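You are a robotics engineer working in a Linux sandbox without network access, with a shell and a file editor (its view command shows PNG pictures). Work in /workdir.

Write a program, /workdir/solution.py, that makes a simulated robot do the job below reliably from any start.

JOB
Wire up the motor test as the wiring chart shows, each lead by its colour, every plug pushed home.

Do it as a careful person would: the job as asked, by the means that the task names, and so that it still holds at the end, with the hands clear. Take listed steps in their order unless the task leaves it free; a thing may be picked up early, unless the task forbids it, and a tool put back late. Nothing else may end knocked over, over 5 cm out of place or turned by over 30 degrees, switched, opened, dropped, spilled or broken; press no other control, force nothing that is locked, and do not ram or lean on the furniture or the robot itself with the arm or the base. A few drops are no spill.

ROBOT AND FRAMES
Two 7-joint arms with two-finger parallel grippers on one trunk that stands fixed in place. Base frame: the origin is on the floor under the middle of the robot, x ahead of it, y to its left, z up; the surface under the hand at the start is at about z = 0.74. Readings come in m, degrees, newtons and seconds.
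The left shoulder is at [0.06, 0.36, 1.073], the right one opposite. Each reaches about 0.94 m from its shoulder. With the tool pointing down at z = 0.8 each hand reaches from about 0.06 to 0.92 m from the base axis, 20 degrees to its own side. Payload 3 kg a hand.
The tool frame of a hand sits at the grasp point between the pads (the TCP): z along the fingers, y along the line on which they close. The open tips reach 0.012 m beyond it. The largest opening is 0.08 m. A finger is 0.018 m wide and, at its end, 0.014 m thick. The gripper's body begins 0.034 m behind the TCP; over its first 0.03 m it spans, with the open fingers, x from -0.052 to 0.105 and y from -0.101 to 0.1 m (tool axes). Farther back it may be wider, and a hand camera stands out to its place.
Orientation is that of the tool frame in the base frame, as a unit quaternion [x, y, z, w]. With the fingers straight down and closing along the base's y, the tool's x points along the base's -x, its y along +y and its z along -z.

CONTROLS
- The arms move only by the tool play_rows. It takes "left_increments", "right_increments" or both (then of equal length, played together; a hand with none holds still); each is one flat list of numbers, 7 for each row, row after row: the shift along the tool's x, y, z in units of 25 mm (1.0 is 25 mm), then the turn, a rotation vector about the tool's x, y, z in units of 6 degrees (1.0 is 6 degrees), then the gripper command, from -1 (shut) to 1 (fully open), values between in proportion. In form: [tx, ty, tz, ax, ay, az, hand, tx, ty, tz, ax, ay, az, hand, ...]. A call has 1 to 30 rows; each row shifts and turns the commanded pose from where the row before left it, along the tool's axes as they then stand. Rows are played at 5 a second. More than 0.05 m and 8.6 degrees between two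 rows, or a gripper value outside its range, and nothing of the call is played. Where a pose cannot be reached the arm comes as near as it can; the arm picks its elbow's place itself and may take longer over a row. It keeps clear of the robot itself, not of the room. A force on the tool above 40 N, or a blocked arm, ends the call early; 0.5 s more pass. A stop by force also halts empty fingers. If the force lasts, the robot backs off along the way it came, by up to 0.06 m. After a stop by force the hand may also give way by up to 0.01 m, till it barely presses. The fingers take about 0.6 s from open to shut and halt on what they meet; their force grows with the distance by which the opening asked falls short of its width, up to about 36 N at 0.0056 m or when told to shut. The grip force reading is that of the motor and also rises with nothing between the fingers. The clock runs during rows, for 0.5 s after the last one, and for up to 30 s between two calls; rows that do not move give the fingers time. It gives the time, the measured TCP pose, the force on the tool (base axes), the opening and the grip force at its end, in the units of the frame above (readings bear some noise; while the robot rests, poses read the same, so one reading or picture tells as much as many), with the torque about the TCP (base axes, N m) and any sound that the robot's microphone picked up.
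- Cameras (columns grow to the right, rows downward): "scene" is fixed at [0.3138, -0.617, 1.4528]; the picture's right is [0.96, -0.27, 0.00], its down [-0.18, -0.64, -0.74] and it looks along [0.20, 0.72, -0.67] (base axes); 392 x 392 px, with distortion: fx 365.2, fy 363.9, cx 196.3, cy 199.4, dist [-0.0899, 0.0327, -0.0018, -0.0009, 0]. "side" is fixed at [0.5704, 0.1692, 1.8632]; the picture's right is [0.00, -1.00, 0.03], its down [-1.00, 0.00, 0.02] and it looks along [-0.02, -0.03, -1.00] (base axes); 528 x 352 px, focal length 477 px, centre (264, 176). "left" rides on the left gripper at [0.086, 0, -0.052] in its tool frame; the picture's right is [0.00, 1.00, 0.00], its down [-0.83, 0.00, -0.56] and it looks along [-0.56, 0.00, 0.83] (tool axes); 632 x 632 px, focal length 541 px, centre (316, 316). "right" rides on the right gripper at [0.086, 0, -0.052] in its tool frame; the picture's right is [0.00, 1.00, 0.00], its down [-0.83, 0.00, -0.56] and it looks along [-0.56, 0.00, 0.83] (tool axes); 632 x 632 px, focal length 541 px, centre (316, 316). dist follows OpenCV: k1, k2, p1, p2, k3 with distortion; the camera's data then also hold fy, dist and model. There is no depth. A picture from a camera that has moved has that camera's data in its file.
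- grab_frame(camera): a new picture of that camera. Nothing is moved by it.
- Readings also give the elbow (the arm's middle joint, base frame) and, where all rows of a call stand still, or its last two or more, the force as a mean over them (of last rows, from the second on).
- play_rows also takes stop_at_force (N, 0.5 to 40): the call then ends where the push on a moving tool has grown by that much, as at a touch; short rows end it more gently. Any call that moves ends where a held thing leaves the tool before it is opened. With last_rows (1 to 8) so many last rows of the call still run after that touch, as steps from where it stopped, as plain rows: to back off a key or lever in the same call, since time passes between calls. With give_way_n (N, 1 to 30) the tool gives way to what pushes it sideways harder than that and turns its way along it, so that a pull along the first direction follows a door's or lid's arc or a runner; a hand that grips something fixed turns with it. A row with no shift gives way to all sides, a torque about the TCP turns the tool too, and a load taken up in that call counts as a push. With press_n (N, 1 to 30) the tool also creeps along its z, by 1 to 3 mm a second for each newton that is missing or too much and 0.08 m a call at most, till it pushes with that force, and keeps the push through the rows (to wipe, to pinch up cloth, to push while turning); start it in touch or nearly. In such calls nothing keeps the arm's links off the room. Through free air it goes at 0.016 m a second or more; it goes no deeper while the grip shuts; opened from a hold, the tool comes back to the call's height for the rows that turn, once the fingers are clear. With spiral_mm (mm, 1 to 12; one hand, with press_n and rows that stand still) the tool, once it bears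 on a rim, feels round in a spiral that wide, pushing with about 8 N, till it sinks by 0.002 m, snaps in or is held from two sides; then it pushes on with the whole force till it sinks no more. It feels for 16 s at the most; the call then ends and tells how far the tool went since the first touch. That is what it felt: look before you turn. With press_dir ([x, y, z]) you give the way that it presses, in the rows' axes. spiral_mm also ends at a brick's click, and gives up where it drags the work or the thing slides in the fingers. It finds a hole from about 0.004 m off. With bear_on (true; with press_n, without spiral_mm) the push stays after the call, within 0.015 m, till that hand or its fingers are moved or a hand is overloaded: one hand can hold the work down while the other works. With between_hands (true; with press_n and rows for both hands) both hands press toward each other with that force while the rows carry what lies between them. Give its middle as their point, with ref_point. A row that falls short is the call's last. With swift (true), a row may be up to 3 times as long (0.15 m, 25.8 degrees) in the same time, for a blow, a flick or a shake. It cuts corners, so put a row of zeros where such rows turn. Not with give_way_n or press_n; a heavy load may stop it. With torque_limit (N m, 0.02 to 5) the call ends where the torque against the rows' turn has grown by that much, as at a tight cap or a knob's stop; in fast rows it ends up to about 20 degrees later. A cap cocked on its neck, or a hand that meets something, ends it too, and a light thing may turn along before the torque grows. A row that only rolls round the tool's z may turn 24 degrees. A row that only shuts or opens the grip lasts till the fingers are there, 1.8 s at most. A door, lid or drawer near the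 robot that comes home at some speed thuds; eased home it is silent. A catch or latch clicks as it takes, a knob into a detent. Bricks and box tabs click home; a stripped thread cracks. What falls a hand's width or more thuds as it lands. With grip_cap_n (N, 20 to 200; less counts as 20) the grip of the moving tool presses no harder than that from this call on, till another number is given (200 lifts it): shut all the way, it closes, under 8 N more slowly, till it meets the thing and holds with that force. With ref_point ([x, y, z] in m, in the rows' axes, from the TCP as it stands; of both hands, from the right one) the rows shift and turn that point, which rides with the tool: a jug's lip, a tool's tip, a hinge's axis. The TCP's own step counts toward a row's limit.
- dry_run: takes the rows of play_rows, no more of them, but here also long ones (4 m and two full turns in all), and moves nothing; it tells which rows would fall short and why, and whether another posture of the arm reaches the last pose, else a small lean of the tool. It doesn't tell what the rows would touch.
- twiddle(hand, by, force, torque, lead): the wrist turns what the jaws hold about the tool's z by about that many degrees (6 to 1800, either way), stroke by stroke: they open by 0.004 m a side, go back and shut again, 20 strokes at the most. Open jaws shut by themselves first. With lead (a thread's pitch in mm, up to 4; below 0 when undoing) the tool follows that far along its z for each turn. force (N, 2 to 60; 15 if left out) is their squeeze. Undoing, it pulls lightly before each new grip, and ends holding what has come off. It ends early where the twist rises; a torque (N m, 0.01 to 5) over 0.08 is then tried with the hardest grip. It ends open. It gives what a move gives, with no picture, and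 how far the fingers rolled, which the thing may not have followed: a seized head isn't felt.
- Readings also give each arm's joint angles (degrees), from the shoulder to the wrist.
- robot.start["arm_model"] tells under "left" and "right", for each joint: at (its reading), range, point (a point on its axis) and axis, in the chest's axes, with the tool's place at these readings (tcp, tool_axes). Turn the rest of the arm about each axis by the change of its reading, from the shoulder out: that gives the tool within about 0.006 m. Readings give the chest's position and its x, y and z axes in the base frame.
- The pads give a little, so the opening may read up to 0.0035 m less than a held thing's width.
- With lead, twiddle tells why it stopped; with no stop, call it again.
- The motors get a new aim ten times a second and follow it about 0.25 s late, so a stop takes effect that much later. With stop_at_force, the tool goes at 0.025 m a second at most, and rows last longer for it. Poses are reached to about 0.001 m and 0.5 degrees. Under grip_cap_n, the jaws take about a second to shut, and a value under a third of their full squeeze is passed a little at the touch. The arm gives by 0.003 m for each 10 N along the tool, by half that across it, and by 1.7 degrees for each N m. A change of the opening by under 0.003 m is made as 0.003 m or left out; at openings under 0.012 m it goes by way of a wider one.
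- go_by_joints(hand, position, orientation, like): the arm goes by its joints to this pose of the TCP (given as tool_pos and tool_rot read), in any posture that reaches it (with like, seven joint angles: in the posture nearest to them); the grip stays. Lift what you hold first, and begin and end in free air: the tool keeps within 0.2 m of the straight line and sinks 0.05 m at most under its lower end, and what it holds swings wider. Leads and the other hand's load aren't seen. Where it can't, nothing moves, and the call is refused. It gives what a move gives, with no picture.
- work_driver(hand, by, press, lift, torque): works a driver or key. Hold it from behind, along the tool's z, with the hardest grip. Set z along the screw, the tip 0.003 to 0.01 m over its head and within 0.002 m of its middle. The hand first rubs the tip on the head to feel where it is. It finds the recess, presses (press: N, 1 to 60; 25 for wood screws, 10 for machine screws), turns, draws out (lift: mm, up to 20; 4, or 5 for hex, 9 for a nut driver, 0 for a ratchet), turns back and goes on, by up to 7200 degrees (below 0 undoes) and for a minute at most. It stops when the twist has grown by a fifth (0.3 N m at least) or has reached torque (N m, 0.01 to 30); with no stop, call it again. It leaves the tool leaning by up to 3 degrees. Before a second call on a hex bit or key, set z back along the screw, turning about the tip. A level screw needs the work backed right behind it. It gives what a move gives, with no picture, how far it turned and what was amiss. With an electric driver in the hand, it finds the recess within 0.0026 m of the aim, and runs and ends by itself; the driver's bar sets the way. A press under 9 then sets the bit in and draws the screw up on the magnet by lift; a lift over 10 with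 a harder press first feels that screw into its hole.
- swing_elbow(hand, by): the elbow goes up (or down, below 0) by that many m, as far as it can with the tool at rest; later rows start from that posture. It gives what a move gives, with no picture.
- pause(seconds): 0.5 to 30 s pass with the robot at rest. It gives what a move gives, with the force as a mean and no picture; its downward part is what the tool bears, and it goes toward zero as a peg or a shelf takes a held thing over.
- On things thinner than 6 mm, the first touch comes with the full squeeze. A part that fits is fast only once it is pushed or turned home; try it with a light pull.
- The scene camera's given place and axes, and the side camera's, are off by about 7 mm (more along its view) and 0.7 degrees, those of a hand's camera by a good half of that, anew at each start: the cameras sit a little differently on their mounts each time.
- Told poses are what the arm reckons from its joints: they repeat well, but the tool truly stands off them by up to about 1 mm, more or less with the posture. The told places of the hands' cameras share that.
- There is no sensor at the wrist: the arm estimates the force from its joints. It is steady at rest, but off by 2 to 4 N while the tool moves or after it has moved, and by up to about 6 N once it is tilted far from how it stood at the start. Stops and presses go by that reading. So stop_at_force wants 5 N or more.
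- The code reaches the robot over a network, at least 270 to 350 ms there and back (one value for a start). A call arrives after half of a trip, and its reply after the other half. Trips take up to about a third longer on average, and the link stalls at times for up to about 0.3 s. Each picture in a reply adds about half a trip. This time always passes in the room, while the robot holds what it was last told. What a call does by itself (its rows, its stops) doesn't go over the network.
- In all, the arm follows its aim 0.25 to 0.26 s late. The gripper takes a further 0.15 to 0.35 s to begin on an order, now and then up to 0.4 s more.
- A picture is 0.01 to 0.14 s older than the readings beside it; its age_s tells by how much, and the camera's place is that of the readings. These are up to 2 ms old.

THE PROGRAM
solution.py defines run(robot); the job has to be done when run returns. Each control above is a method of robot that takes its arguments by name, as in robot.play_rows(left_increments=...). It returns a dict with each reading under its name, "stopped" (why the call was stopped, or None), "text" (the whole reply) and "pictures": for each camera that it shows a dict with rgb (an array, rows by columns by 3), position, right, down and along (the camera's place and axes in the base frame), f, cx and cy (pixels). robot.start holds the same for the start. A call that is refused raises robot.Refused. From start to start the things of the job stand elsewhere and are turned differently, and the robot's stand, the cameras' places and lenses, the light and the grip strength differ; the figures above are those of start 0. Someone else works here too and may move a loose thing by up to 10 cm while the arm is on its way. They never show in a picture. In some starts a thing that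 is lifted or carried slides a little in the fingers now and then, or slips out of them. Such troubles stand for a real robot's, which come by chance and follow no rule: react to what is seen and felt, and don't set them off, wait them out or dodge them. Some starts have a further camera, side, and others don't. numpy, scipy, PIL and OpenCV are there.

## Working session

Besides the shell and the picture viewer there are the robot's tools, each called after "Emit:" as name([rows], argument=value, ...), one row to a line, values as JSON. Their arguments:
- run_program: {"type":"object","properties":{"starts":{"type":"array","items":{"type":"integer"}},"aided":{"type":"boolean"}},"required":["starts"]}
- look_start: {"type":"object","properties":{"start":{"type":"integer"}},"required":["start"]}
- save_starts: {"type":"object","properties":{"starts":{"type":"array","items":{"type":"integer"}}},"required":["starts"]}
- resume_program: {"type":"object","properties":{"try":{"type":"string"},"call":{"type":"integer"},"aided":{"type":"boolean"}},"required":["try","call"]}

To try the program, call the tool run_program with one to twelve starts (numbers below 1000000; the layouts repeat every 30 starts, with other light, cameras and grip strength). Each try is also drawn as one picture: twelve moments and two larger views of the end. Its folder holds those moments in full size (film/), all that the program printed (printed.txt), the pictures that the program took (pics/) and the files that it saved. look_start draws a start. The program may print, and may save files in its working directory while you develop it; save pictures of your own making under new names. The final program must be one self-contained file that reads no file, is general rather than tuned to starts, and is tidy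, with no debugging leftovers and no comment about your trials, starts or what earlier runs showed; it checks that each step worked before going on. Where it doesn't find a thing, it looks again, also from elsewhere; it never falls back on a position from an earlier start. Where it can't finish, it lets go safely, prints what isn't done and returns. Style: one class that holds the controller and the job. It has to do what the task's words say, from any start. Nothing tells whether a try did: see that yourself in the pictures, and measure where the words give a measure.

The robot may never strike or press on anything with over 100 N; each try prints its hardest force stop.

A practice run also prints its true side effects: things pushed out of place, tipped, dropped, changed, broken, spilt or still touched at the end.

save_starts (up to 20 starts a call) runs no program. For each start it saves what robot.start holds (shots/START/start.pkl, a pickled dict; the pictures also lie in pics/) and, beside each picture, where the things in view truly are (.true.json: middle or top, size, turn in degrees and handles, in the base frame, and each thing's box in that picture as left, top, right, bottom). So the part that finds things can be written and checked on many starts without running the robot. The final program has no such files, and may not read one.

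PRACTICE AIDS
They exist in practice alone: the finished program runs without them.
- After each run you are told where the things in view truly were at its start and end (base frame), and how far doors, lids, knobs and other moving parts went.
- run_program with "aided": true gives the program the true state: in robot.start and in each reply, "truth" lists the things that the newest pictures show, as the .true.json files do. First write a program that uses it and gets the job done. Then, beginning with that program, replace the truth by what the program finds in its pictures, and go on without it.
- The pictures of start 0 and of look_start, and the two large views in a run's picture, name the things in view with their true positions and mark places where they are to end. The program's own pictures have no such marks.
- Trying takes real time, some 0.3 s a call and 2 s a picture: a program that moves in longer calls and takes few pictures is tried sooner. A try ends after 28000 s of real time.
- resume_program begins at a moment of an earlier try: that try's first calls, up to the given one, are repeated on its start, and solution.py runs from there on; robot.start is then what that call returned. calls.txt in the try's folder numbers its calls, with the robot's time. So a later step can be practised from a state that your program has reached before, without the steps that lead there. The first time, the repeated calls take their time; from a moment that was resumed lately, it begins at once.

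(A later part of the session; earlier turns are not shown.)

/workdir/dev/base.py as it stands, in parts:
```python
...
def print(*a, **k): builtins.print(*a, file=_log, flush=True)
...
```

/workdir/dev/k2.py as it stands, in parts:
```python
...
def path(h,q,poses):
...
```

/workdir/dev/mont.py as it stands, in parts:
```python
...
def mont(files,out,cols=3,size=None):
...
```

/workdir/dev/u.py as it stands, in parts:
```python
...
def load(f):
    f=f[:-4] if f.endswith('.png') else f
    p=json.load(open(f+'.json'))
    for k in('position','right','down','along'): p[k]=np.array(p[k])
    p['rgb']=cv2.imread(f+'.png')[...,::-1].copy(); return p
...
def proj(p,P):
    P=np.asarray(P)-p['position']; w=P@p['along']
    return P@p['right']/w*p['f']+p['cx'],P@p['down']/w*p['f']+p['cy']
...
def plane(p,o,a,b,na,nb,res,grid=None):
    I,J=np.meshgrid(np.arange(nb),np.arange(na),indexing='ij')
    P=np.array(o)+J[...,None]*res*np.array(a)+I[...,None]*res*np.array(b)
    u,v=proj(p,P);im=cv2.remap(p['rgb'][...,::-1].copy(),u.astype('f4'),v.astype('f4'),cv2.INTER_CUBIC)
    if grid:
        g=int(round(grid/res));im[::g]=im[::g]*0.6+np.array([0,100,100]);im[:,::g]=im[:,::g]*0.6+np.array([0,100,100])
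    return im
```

```bash
cd /workdir; cat runs/012_start0/log.txt
```

```text
None [-0.0001  0.0002 -0.0002] [ 0.0002 -0.0002  0.0002] [-9.0, -0.5, -3.6, 108.8, -4.6, 93.3, -12.0] [14.4, -3.1, -14.1, 111.6, -0.5, 93.1, 0.5]
None [ 0.0001  0.0003 -0.0006] [-0.001   0.0004 -0.0004] [3.5, 1.5, 8.8, 102.1, 4.3, 98.0, 12.1] [26.7, 11.4, 0.0, 89.6, 10.0, 98.8, 26.5]
None [-0.0006 -0.0005  0.0004] [ 0.0002 -0.0007  0.0002] [7.0, -7.8, 12.1, 112.1, 0.5, 63.6, 3.9] [18.9, -27.2, -9.8, 157.0, -5.7, 50.1, 13.5]
None [ 0.0005 -0.0012 -0.001 ] [ 0.0006 -0.0004 -0.0003] [3.0, -20.3, 7.2, 160.3, 4.2, 39.8, 6.5] [25.2, -15.0, -1.2, 155.3, -1.2, 39.8, 25.3]
None [ 0.      0.     -0.0001] [-0.0004 -0.0003 -0.0002] [3.0, -20.6, 7.1, 160.4, 4.1, 40.1, 6.4] [25.4, -15.3, -1.5, 155.7, -0.7, 39.4, 24.4]
```

```bash
cd /workdir && cat >> dev/u.py <<'E'
import pickle
def log(run,s):
    L=pickle.load(open(f'/workdir/runs/{run}_start{s}/log.pkl','rb'))
    for p in L:
        for k in('position','right','down','along'): p[k]=np.array(p[k])
    return L
E
python3 - <<'E'
import sys; sys.path.insert(0,'dev')
from u import *; from mont import mont
ims=[]
for s in range(10):
    L=log('012',s)
    out=np.zeros((600,1300,3),np.uint8); best=np.full((600,1300),9.)
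    I,J=np.mgrid[:600,:1300]; X=0.88-I*0.001; Y=0.72-J*0.001
    for p in L[:4]:
        im=plane(p,[0.88,0.72,0.746],[0,-1,0],[-1,0,0],600,1300,0.001) if 0 else None
        P=np.stack([X,Y,X*0+0.746],-1); u,v=proj(p,P)
        im=cv2.remap(p['rgb'][...,::-1].copy(),u.astype('f4'),v.astype('f4'),cv2.INTER_LINEAR)
        d=np.abs(Y-p['position'][1]); ok=(u>0)&(u<631)&(v>0)&(v<631)&~((v>470)&(abs(u-316)>170))&(d<best)
        out[ok]=im[ok]; best[ok]=d[ok]
    cv2.putText(out,str(s),(10,40),0,1.2,(0,255,255),2); ims.append(out)
mont(ims,'v/a.png',2,400)
E
```

```text
(no output)
```

View /workdir/v/a.png

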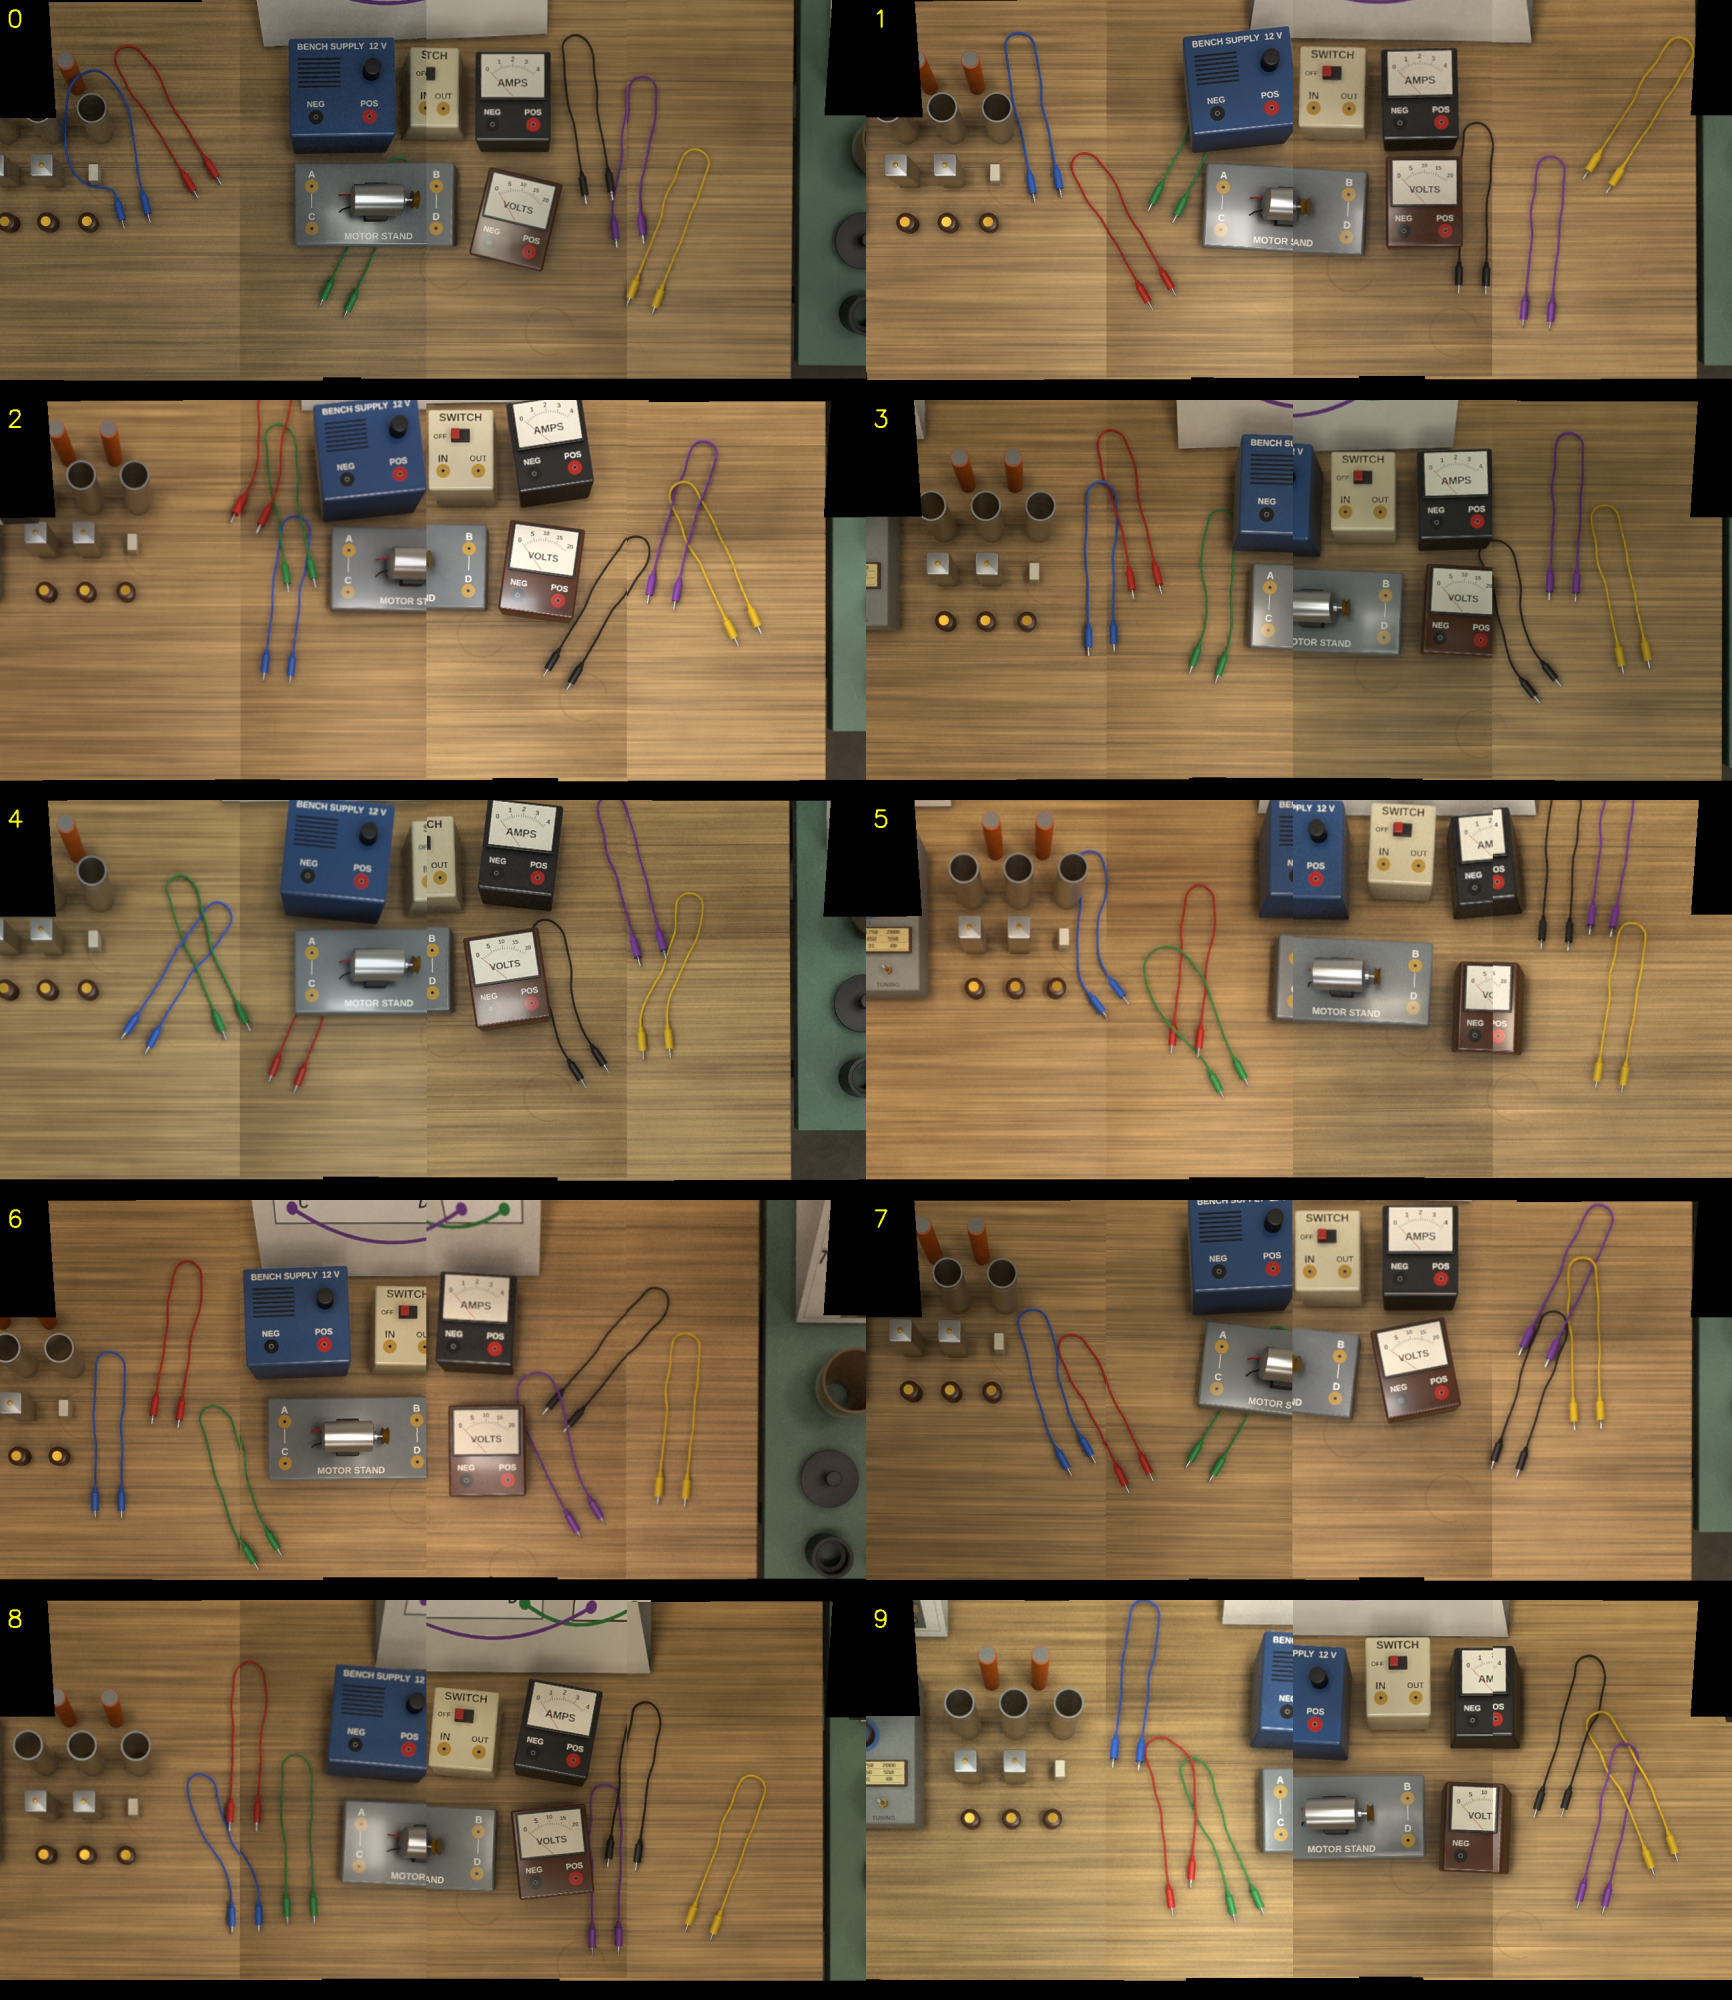

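```bash
cd /workdir && python3 - <<'E'
import sys; sys.path.insert(0,'dev')
from u import *; from mont import mont
L=log('012',2)
ims=[]
for p in (L[5],L[7]):
    im=cv2.resize(p['rgb'][452:,:,::-1],None,fx=3,fy=3,interpolation=cv2.INTER_CUBIC)
    im=(255*(im/255.)**0.7).astype('u1')
    for x in range(0,632,20): cv2.line(im,(3*x+1,0),(3*x+1,8),(0,255,255)); cv2.putText(im,str(x),(3*x-10,20),0,0.35,(0,255,255))
    for y in range(460,632,20): cv2.line(im,(0,3*(y-452)+1),(8,3*(y-452)+1),(0,255,255)); cv2.putText(im,str(y),(10,3*(y-452)+5),0,0.35,(0,255,255))
    ims.append(im); print(p['opening'],p['hand'])
cv2.imwrite('v/a.png',np.vstack(ims))
p=L[5]; t,R=p['tool']; print(R.T@(p['position']-t),R.T@p['along'],R.T@p['right'],R.T@p['down'])
E
```

```text
0.0481 left
0.016 left
[ 0.0869 -0.0005 -0.0521] [-0.5613  0.0014  0.8275] [ 0.001  1.    -0.001] [-0.8275  0.0002 -0.5613]
```

View /workdir/v/a.png

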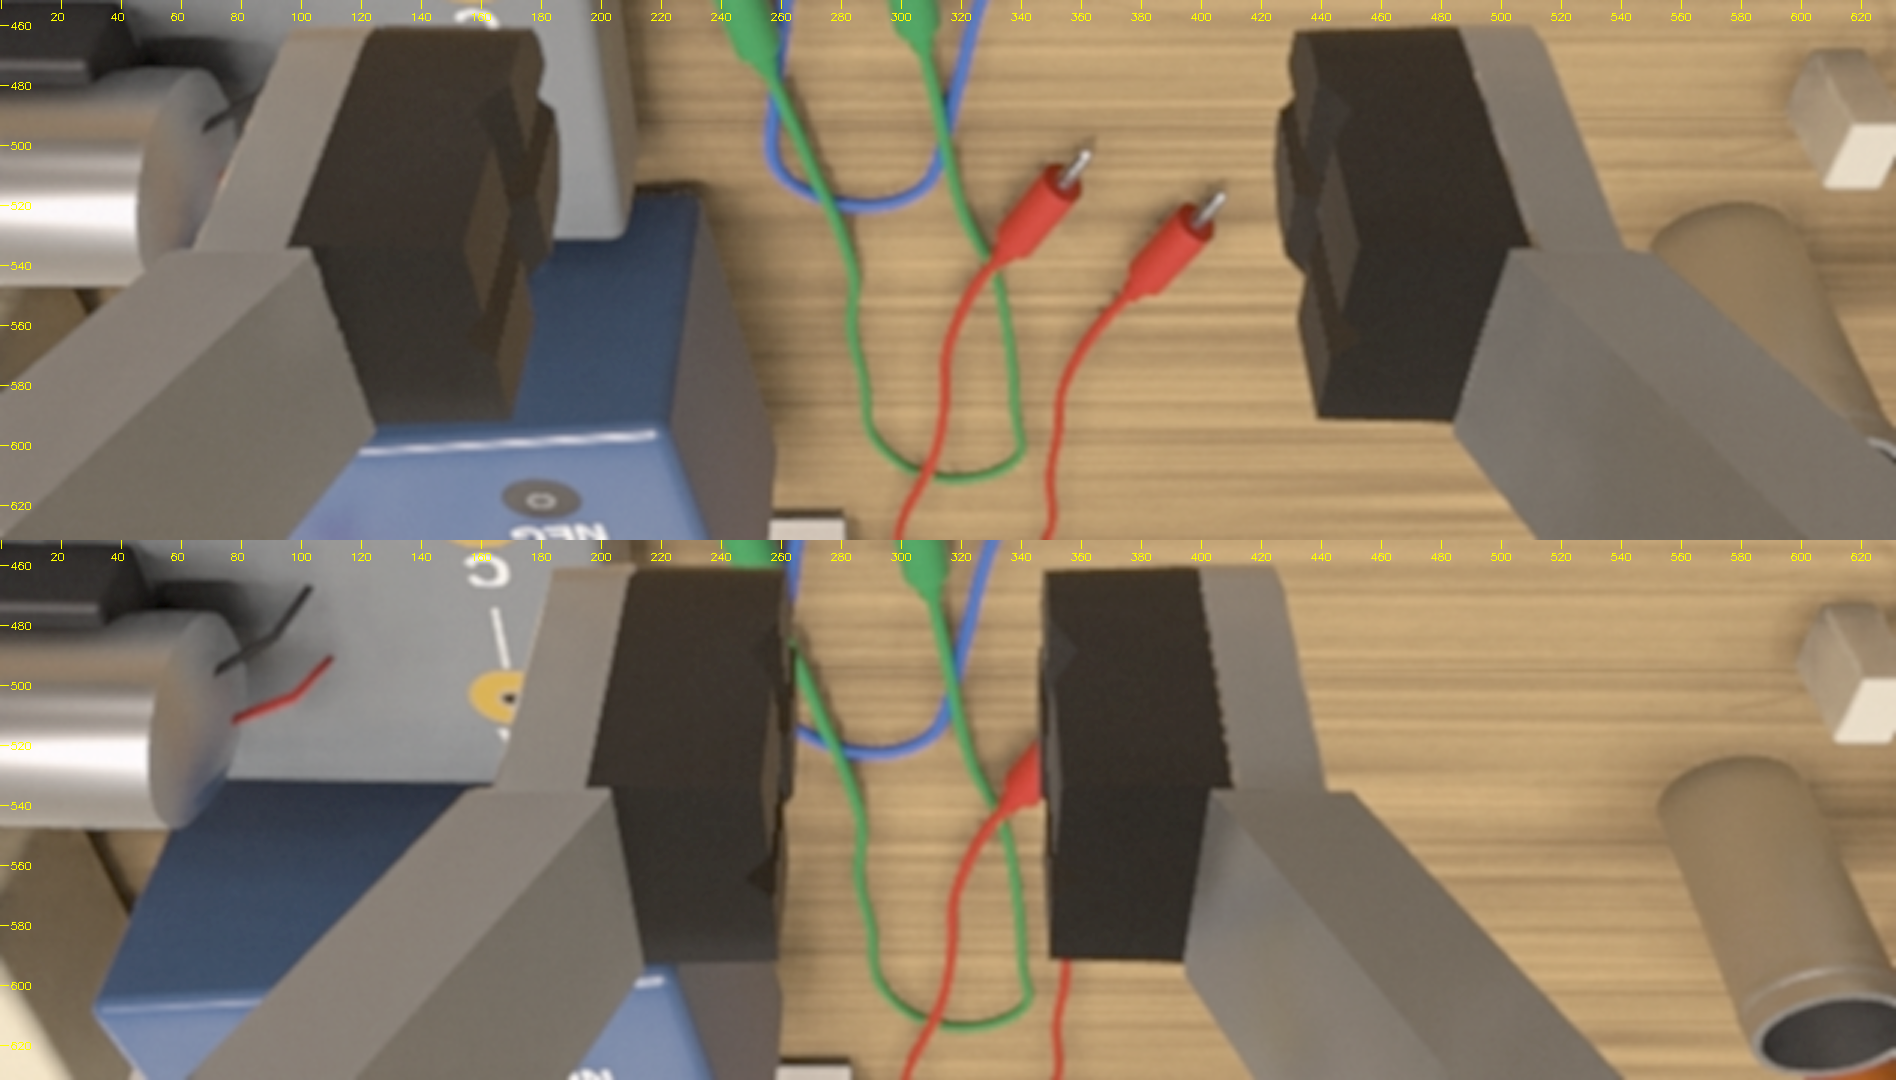

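```bash
cd /workdir && python3 - <<'E'
import sys; sys.path.insert(0,'dev')
from u import *; from mont import mont
L=log('008',0)
def top(p,c,z,hx,hy,res):
    I,J=np.mgrid[:int(2*hx/res),:int(2*hy/res)]; P=np.stack([c[0]+hx-I*res,c[1]+hy-J*res,I*0+z],-1); u,v=proj(p,P)
    im=cv2.remap(p['rgb'][...,::-1].copy(),u.astype('f4'),v.astype('f4'),cv2.INTER_CUBIC)
    g=int(round(0.01/res)); im[::g,::2]=(0,200,200); im[::2,::g]=(0,200,200)
    return im
ims=[top(L[9],(0.70,0.21),0.81,0.08,0.1,0.0004),top(L[9],(0.71,0.07),0.79,0.08,0.1,0.0004),top(L[4],(0.70,-0.05),0.79,0.08,0.1,0.0004),top(L[4],(0.54,-0.05),0.79,0.08,0.1,0.0004),top(L[3],(0.56,0.20),0.772,0.08,0.1,0.0004),top(L[4],(0.56,0.10),0.772,0.08,0.1,0.0004)]
mont(ims,'v/a.png',3,480)
import glob
f=sorted(glob.glob('runs/011_start0/pics/*right.png')); print([x[-13:-10] for x in f])
p=load('runs/011_start0/pics/035_right.png' if 0 else f[-19]); q=load('runs/011_start0/pics/040_right.png')
im=cv2.imread('v/a.png')
t=np.hstack([top(x,c,0.79,0.016,0.016,0.0001) for x in (p,q) for c in((0.5,-0.073),(0.513,-0.02))]+[top(L[4],(0.675,-0.024),0.79,0.016,0.016,0.0001),top(L[4],(0.697,0.044),0.79,0.016,0.016,0.0001)])
cv2.imwrite('v/a.png',np.vstack([im,cv2.resize(t,(im.shape[1],300))]))
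E
```

```text
['022', '025', '028', '031', '034', '038', '040', '045', '048', '052', '055', '060', '063', '068', '070', '075', '078', '082', '085', '090', '092']
```

View /workdir/v/a.png

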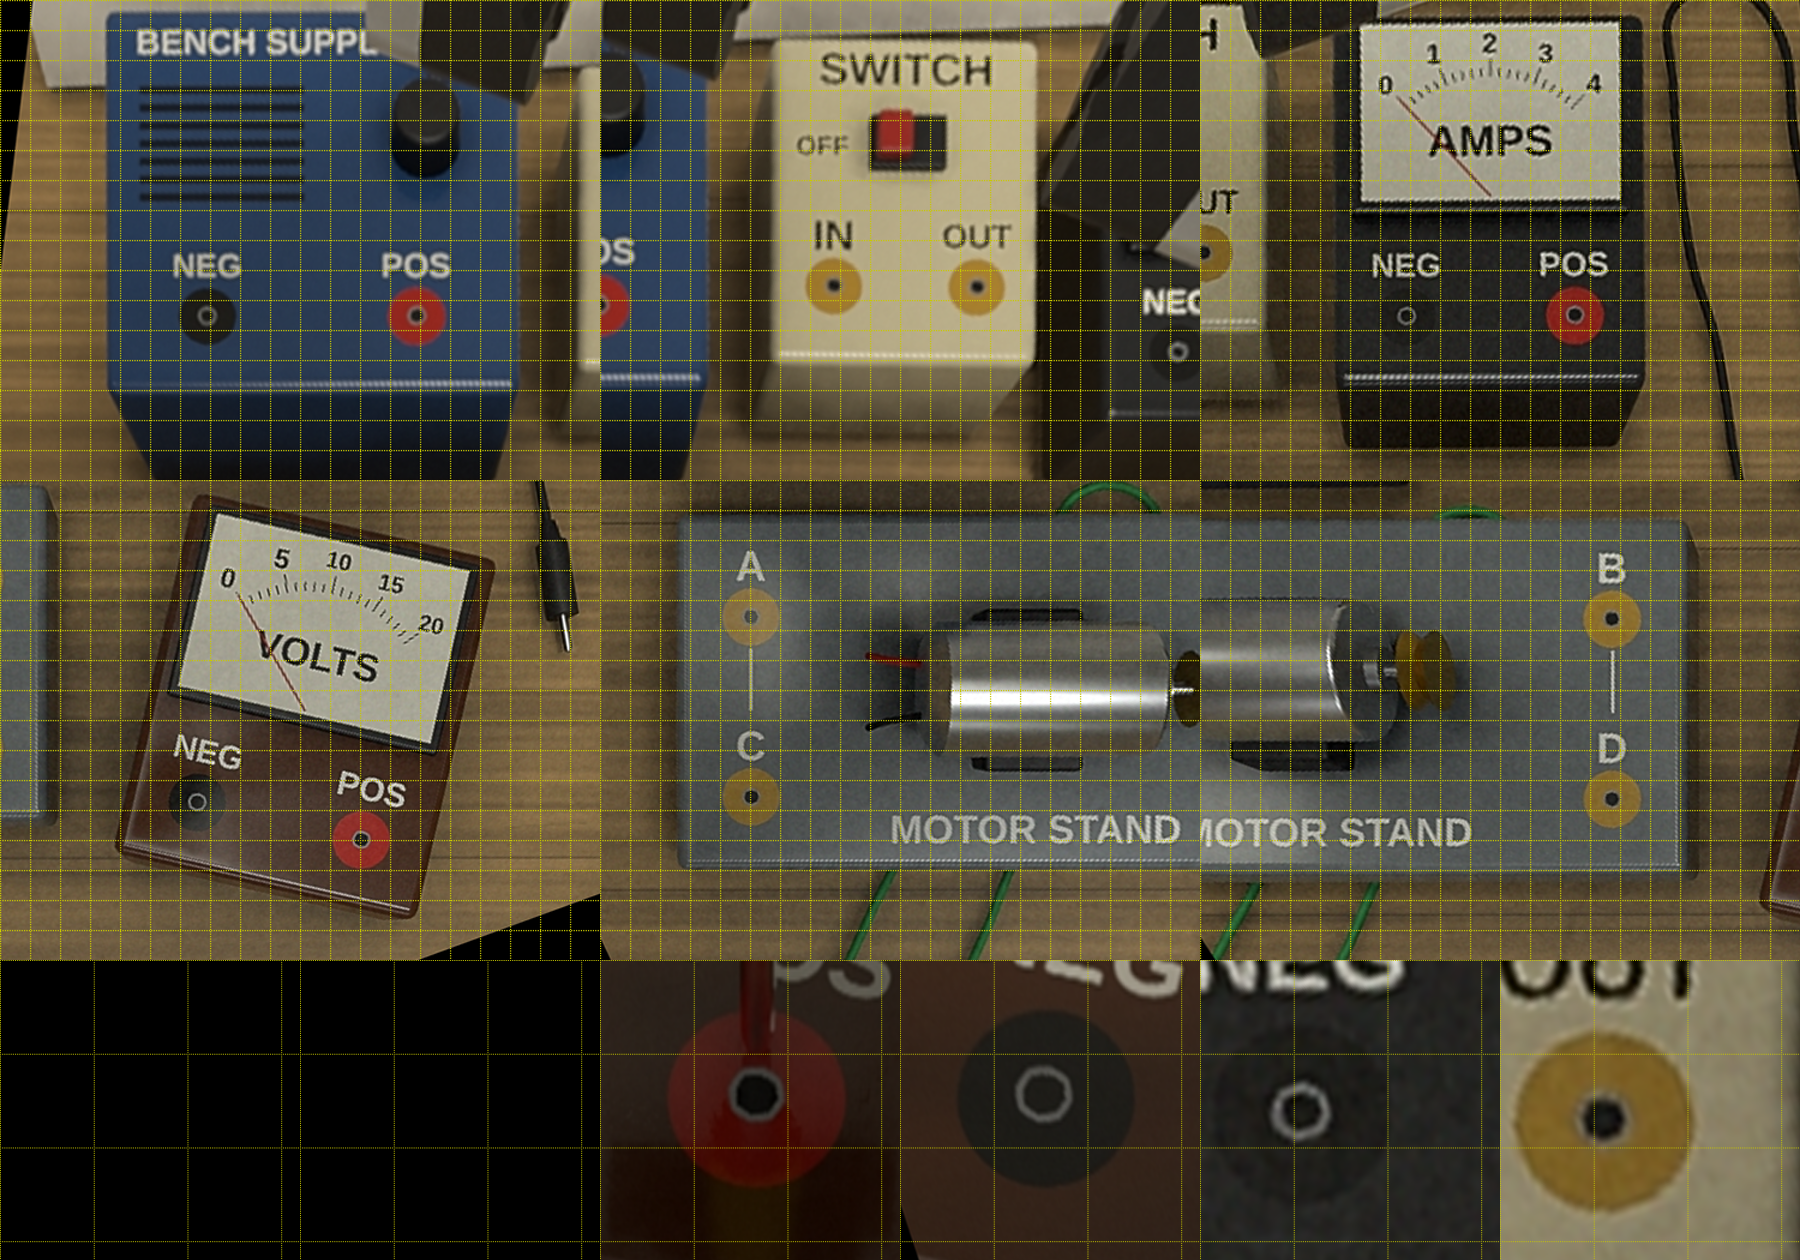

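```bash
cd /workdir && cat > dev/p1.py <<'E'
import sys; sys.path.insert(0,'/workdir/dev')
from u import *
from scipy.optimize import minimize, least_squares
from scipy.spatial.transform import Rotation as Rot
CAM=np.array([0.0864,0,-0.052]); AX=np.array([[0,1,0],[-0.8267,0,-0.5627],[-0.5627,0,0.8267]]).T
def samp(img,u,v):
    sh=np.shape(u); u=np.asarray(u,'f4').reshape(-1,sh[-1]); v=np.asarray(v,'f4').reshape(-1,sh[-1])
    o=cv2.remap(img,u,v,cv2.INTER_LINEAR); return o.reshape(sh+o.shape[2:])
def fingers(p,x1=0.009,z2=-0.0065):
    g=cv2.GaussianBlur(np.log(p['rgb'].astype('f4').mean(2)+20),(0,0),1.3)
    gx=cv2.Sobel(g,cv2.CV_32F,1,0)/8
    o=p['opening']/2; t=np.linspace(0,1,12)
    E=[];S=[]
    for s in(-1,1):
        E.append(np.c_[t*0+x1,t*0+s*(o+0.0092),z2+0.001+t*0.012]); S.append(s)
        E.append(np.c_[x1-0.002-t*0.014,t*0+s*(o+0.00815),t*0+z2]); S.append(s)
    E=(np.array(E)-CAM)@AX; S=np.array(S)[:,None]
    def score(T,roll=0):
        Q=E[None]-T[:,None,None,:]
        u=(Q[...,0]+roll*Q[...,1])/Q[...,2]*p['f']+p['cx']-0.5; v=(Q[...,1]-roll*Q[...,0])/Q[...,2]*p['f']+p['cy']-0.5
        e=samp(gx,u.reshape(len(T),-1),v.reshape(len(T),-1)).reshape(u.shape)*S
        return np.sqrt(np.maximum(e.mean(2),1e-4)).mean(1)
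    best=(-1,None)
    for dz in np.arange(-0.011,0.0111,0.0007):
        T=np.stack(np.meshgrid(np.arange(-.01,.0101,.0003),np.arange(-.011,.0111,.0006),[dz]),-1).reshape(-1,3)
        sc=score(T); k=sc.argmax()
        if sc[k]>best[0]: best=(sc[k],T[k])
    x0=np.r_[best[1]*1000,0]
    r=minimize(lambda x:-score(x[None,:3]/1000,x[3]/50)[0],x0,method='Nelder-Mead',options=dict(initial_simplex=np.vstack([x0,x0+0.3*np.eye(4)]),xatol=0.01,fatol=1e-6))
    return r.x,-r.fun
if __name__=='__main__':
    A=[]
    for s in range(10):
        L=log('012',s)
        for i in(5,6):
            a,b,c=fingers(L[i]),fingers(L[i+2]),fingers(L[i-5])
            print(s,L[i]['hand'][0],a[0].round(2),'%.2f'%a[1],(b[0]-a[0]).round(2),(c[0]-a[0]).round(2),'%.2f'%c[1]); A.append(a[0])
    print(np.mean(A,0),np.std(A,0))
E
time python3 dev/p1.py
```

```text
0 l [-1.7  -1.16 -1.32 -0.12] 0.47 [0.14 0.52 0.25 0.17] [ 0.04 -0.25 -0.    0.03] 0.43
0 r [ 0.51 -1.27 -3.18 -0.2 ] 0.47 [ 0.18  0.44 -0.05  0.2 ] [-0.08 -0.21 -0.01 -0.12] 0.46
1 l [-1.99 -1.56  4.18 -0.13] 0.42 [ 0.11  0.45 -0.01  0.14] [ 4.55 -3.47 -7.04  0.31] 0.20
1 r [ 6.17 -1.1   3.41  0.38] 0.42 [-0.29  0.24 -0.14 -0.37] [-4.26 -3.93 -7.58 -0.08] 0.28
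2 l [ 2.07  3.52 -5.66  0.02] 0.45 [-0.12  0.38  0.02 -0.13] [ 0.01 -0.15  0.18 -0.02] 0.44
2 r [-0.09 -0.55 -0.35  0.12] 0.46 [-0.09  0.47  0.16 -0.08] [ 0.22 -0.14  0.11  0.17] 0.44
3 l [ 2.67 -0.05  4.47  0.07] 0.44 [-0.1   0.42 -0.05 -0.03] [-4.4  -3.84 -7.69 -0.16] 0.27
3 r [-2.55 -0.26 -3.4   0.09] 0.46 [-0.04  0.37 -0.11 -0.  ] [-0.03 -0.33 -0.34 -0.16] 0.43
4 l [-2.54  0.95  0.67 -0.08] 0.44 [0.23 0.42 0.06 0.27] [-0.04 -0.16  0.07 -0.07] 0.34
4 r [-3.69 -1.58  0.68  0.47] 0.47 [-0.26  0.44  0.11 -0.33] [ 4.02 -4.75 -8.32 -0.71] 0.36
5 l [-1.36 -0.09  3.11  0.08] 0.43 [ 0.07  0.3  -0.16  0.07] [ 0.16 -0.18 -0.25  0.23] 0.27
5 r [-0.47  0.62 -3.74  0.08] 0.46 [ 0.07  0.36 -0.16 -0.02] [-0.16 -0.26 -0.19 -0.06] 0.47
6 l [ 2.98  0.81 -6.16 -0.1 ] 0.47 [0.12 0.6  0.32 0.17] [-0.01 -0.23 -0.01  0.01] 0.45
6 r [-1.96  5.28  5.89 -0.24] 0.43 [0.13 0.53 0.17 0.11] [ 4.58 -2.99 -7.09  0.28] 0.23
7 l [ 2.73  3.7   3.73 -0.46] 0.47 [ 0.14  0.46 -0.01  0.2 ] [-4.2  -4.11 -7.97  0.58] 0.34
7 r [ 0.19  0.16 -0.28  0.22] 0.45 [-0.17  0.39 -0.1  -0.21] [ 0.02 -0.18 -0.01 -0.04] 0.42
8 l [ 4.86 -0.93 -3.02  0.02] 0.45 [-0.44  0.36 -0.   -0.48] [-0.23 -0.22  0.06 -0.25] 0.33
8 r [-1.09  3.39 -3.1   0.04] 0.47 [0.09 0.53 0.17 0.07] [ 0.01 -0.16  0.12  0.05] 0.47
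9 l [-4.8  -4.87  2.12 -0.04] 0.35 [ 0.23  0.49 -0.18  0.2 ] [ 4.29 -4.12 -7.48  0.25] 0.20
9 r [ 2.57  4.39 -2.41  0.4 ] 0.47 [-0.28  0.33 -0.08 -0.43] [-0.13 -0.21 -0.03 -0.14] 0.44
[ 0.1255  0.4707 -0.2178  0.0306] [2.8249 2.4116 3.492  0.2202]
real	0m5.381s
user	0m5.727s
sys	0m0.404s
```

```bash
cd /workdir && cat > dev/c1.py <<'E'
from p1 import *
from collections import defaultdict
D=defaultdict(list)
def ft(c):
    c=c+6.; s=c.sum(-1); return np.stack([(c[...,0]-c[...,1])/s,(c[...,1]-c[...,2])/s,s],-1)
for s in range(10):
    L=log('012',s)
    for p in L[:4]:
        rgb=p['rgb'].astype('f4'); w=np.median(rgb[20:200].reshape(-1,3),0)
        gain=np.array([1.33,1,0.58])*w[1]/w; gain/=gain.mean()
        D['wood raw'].append(ft(w))
        im=rgb*gain
        F=ft(cv2.GaussianBlur(im,(0,0),1)[20:200].reshape(-1,3)); D['wood lo'].append(np.percentile(F,2,0)/[1,1,w.sum()]); D['wood hi'].append(np.percentile(F,98,0)/[1,1,w.sum()])
        for t in p['truth']:
            if 'plug' in t['name']:
                u,v=proj(p,t['centre']); u,v=int(u),int(v)
                if not(12<u<620 and 12<v<460): continue
                f=ft(cv2.GaussianBlur(im[v-10:v+11,u-10:u+11],(0,0),2)).reshape(-1,3); c=t['name'].split()[0]
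                k={'red':f[:,0],'green':-f[:,0],'blue':-f[:,1],'yellow':f[:,1],'black':-f[:,2]}[c].argmax()
                D[c].append(f[k]/[1,1,w.sum()])
        F=ft(cv2.GaussianBlur(im,(0,0),2)).reshape(-1,3); k=(F[:,0]-F[:,1])*(F[:,0]>0.03)*(F[:,1]<0)
        if p['hand']=='right' and p['name']=='out': D['purple'].append(F[k.argmax()]/[1,1,w.sum()])
for k,v in D.items(): v=np.array(v); print(k,len(v),v.mean(0).round(3),'min',v.min(0).round(3),'max',v.max(0).round(3))
E
PYTHONPATH=dev python3 dev/c1.py
```

```text
Traceback (most recent call last):
  File "/workdir/dev/c1.py", line 1, in <module>
    from p1 import *
  File "/workdir/dev/p1.py", line 2, in <module>
    from u import *
  File "/workdir/dev/u.py", line 1, in <module>
    import json,cv2,numpy as np
ModuleNotFoundError: No module named 'cv2'
```

```bash
cd /workdir && python3 dev/c1.py
```

```text
wood raw 40 [  0.082   0.108 371.575] min [  0.057   0.094 289.   ] max [  0.106   0.121 479.   ]
wood lo 40 [0.052 0.106 0.732] min [-0.097  0.018  0.25 ] max [0.105 0.131 0.916]
wood hi 40 [0.121 0.152 1.269] min [0.11  0.144 1.199] max [0.177 0.19  1.378]
red 35 [0.494 0.06  0.66 ] min [0.412 0.051 0.538] max [0.535 0.068 0.871]
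blue 36 [-0.105 -0.17   0.755] min [-0.119 -0.187  0.662] max [-0.087 -0.155  0.88 ]
yellow 29 [0.133 0.315 1.015] min [0.118 0.302 0.87 ] max [0.144 0.33  1.218]
black 40 [0.067 0.089 0.319] min [0.039 0.017 0.243] max [0.107 0.121 0.391]
purple 10 [ 0.198 -0.165  0.765] min [ 0.188 -0.173  0.637] max [ 0.212 -0.154  0.854]
green 35 [-0.266  0.277  0.644] min [-0.289  0.261  0.55 ] max [-0.237  0.295  0.768]
```

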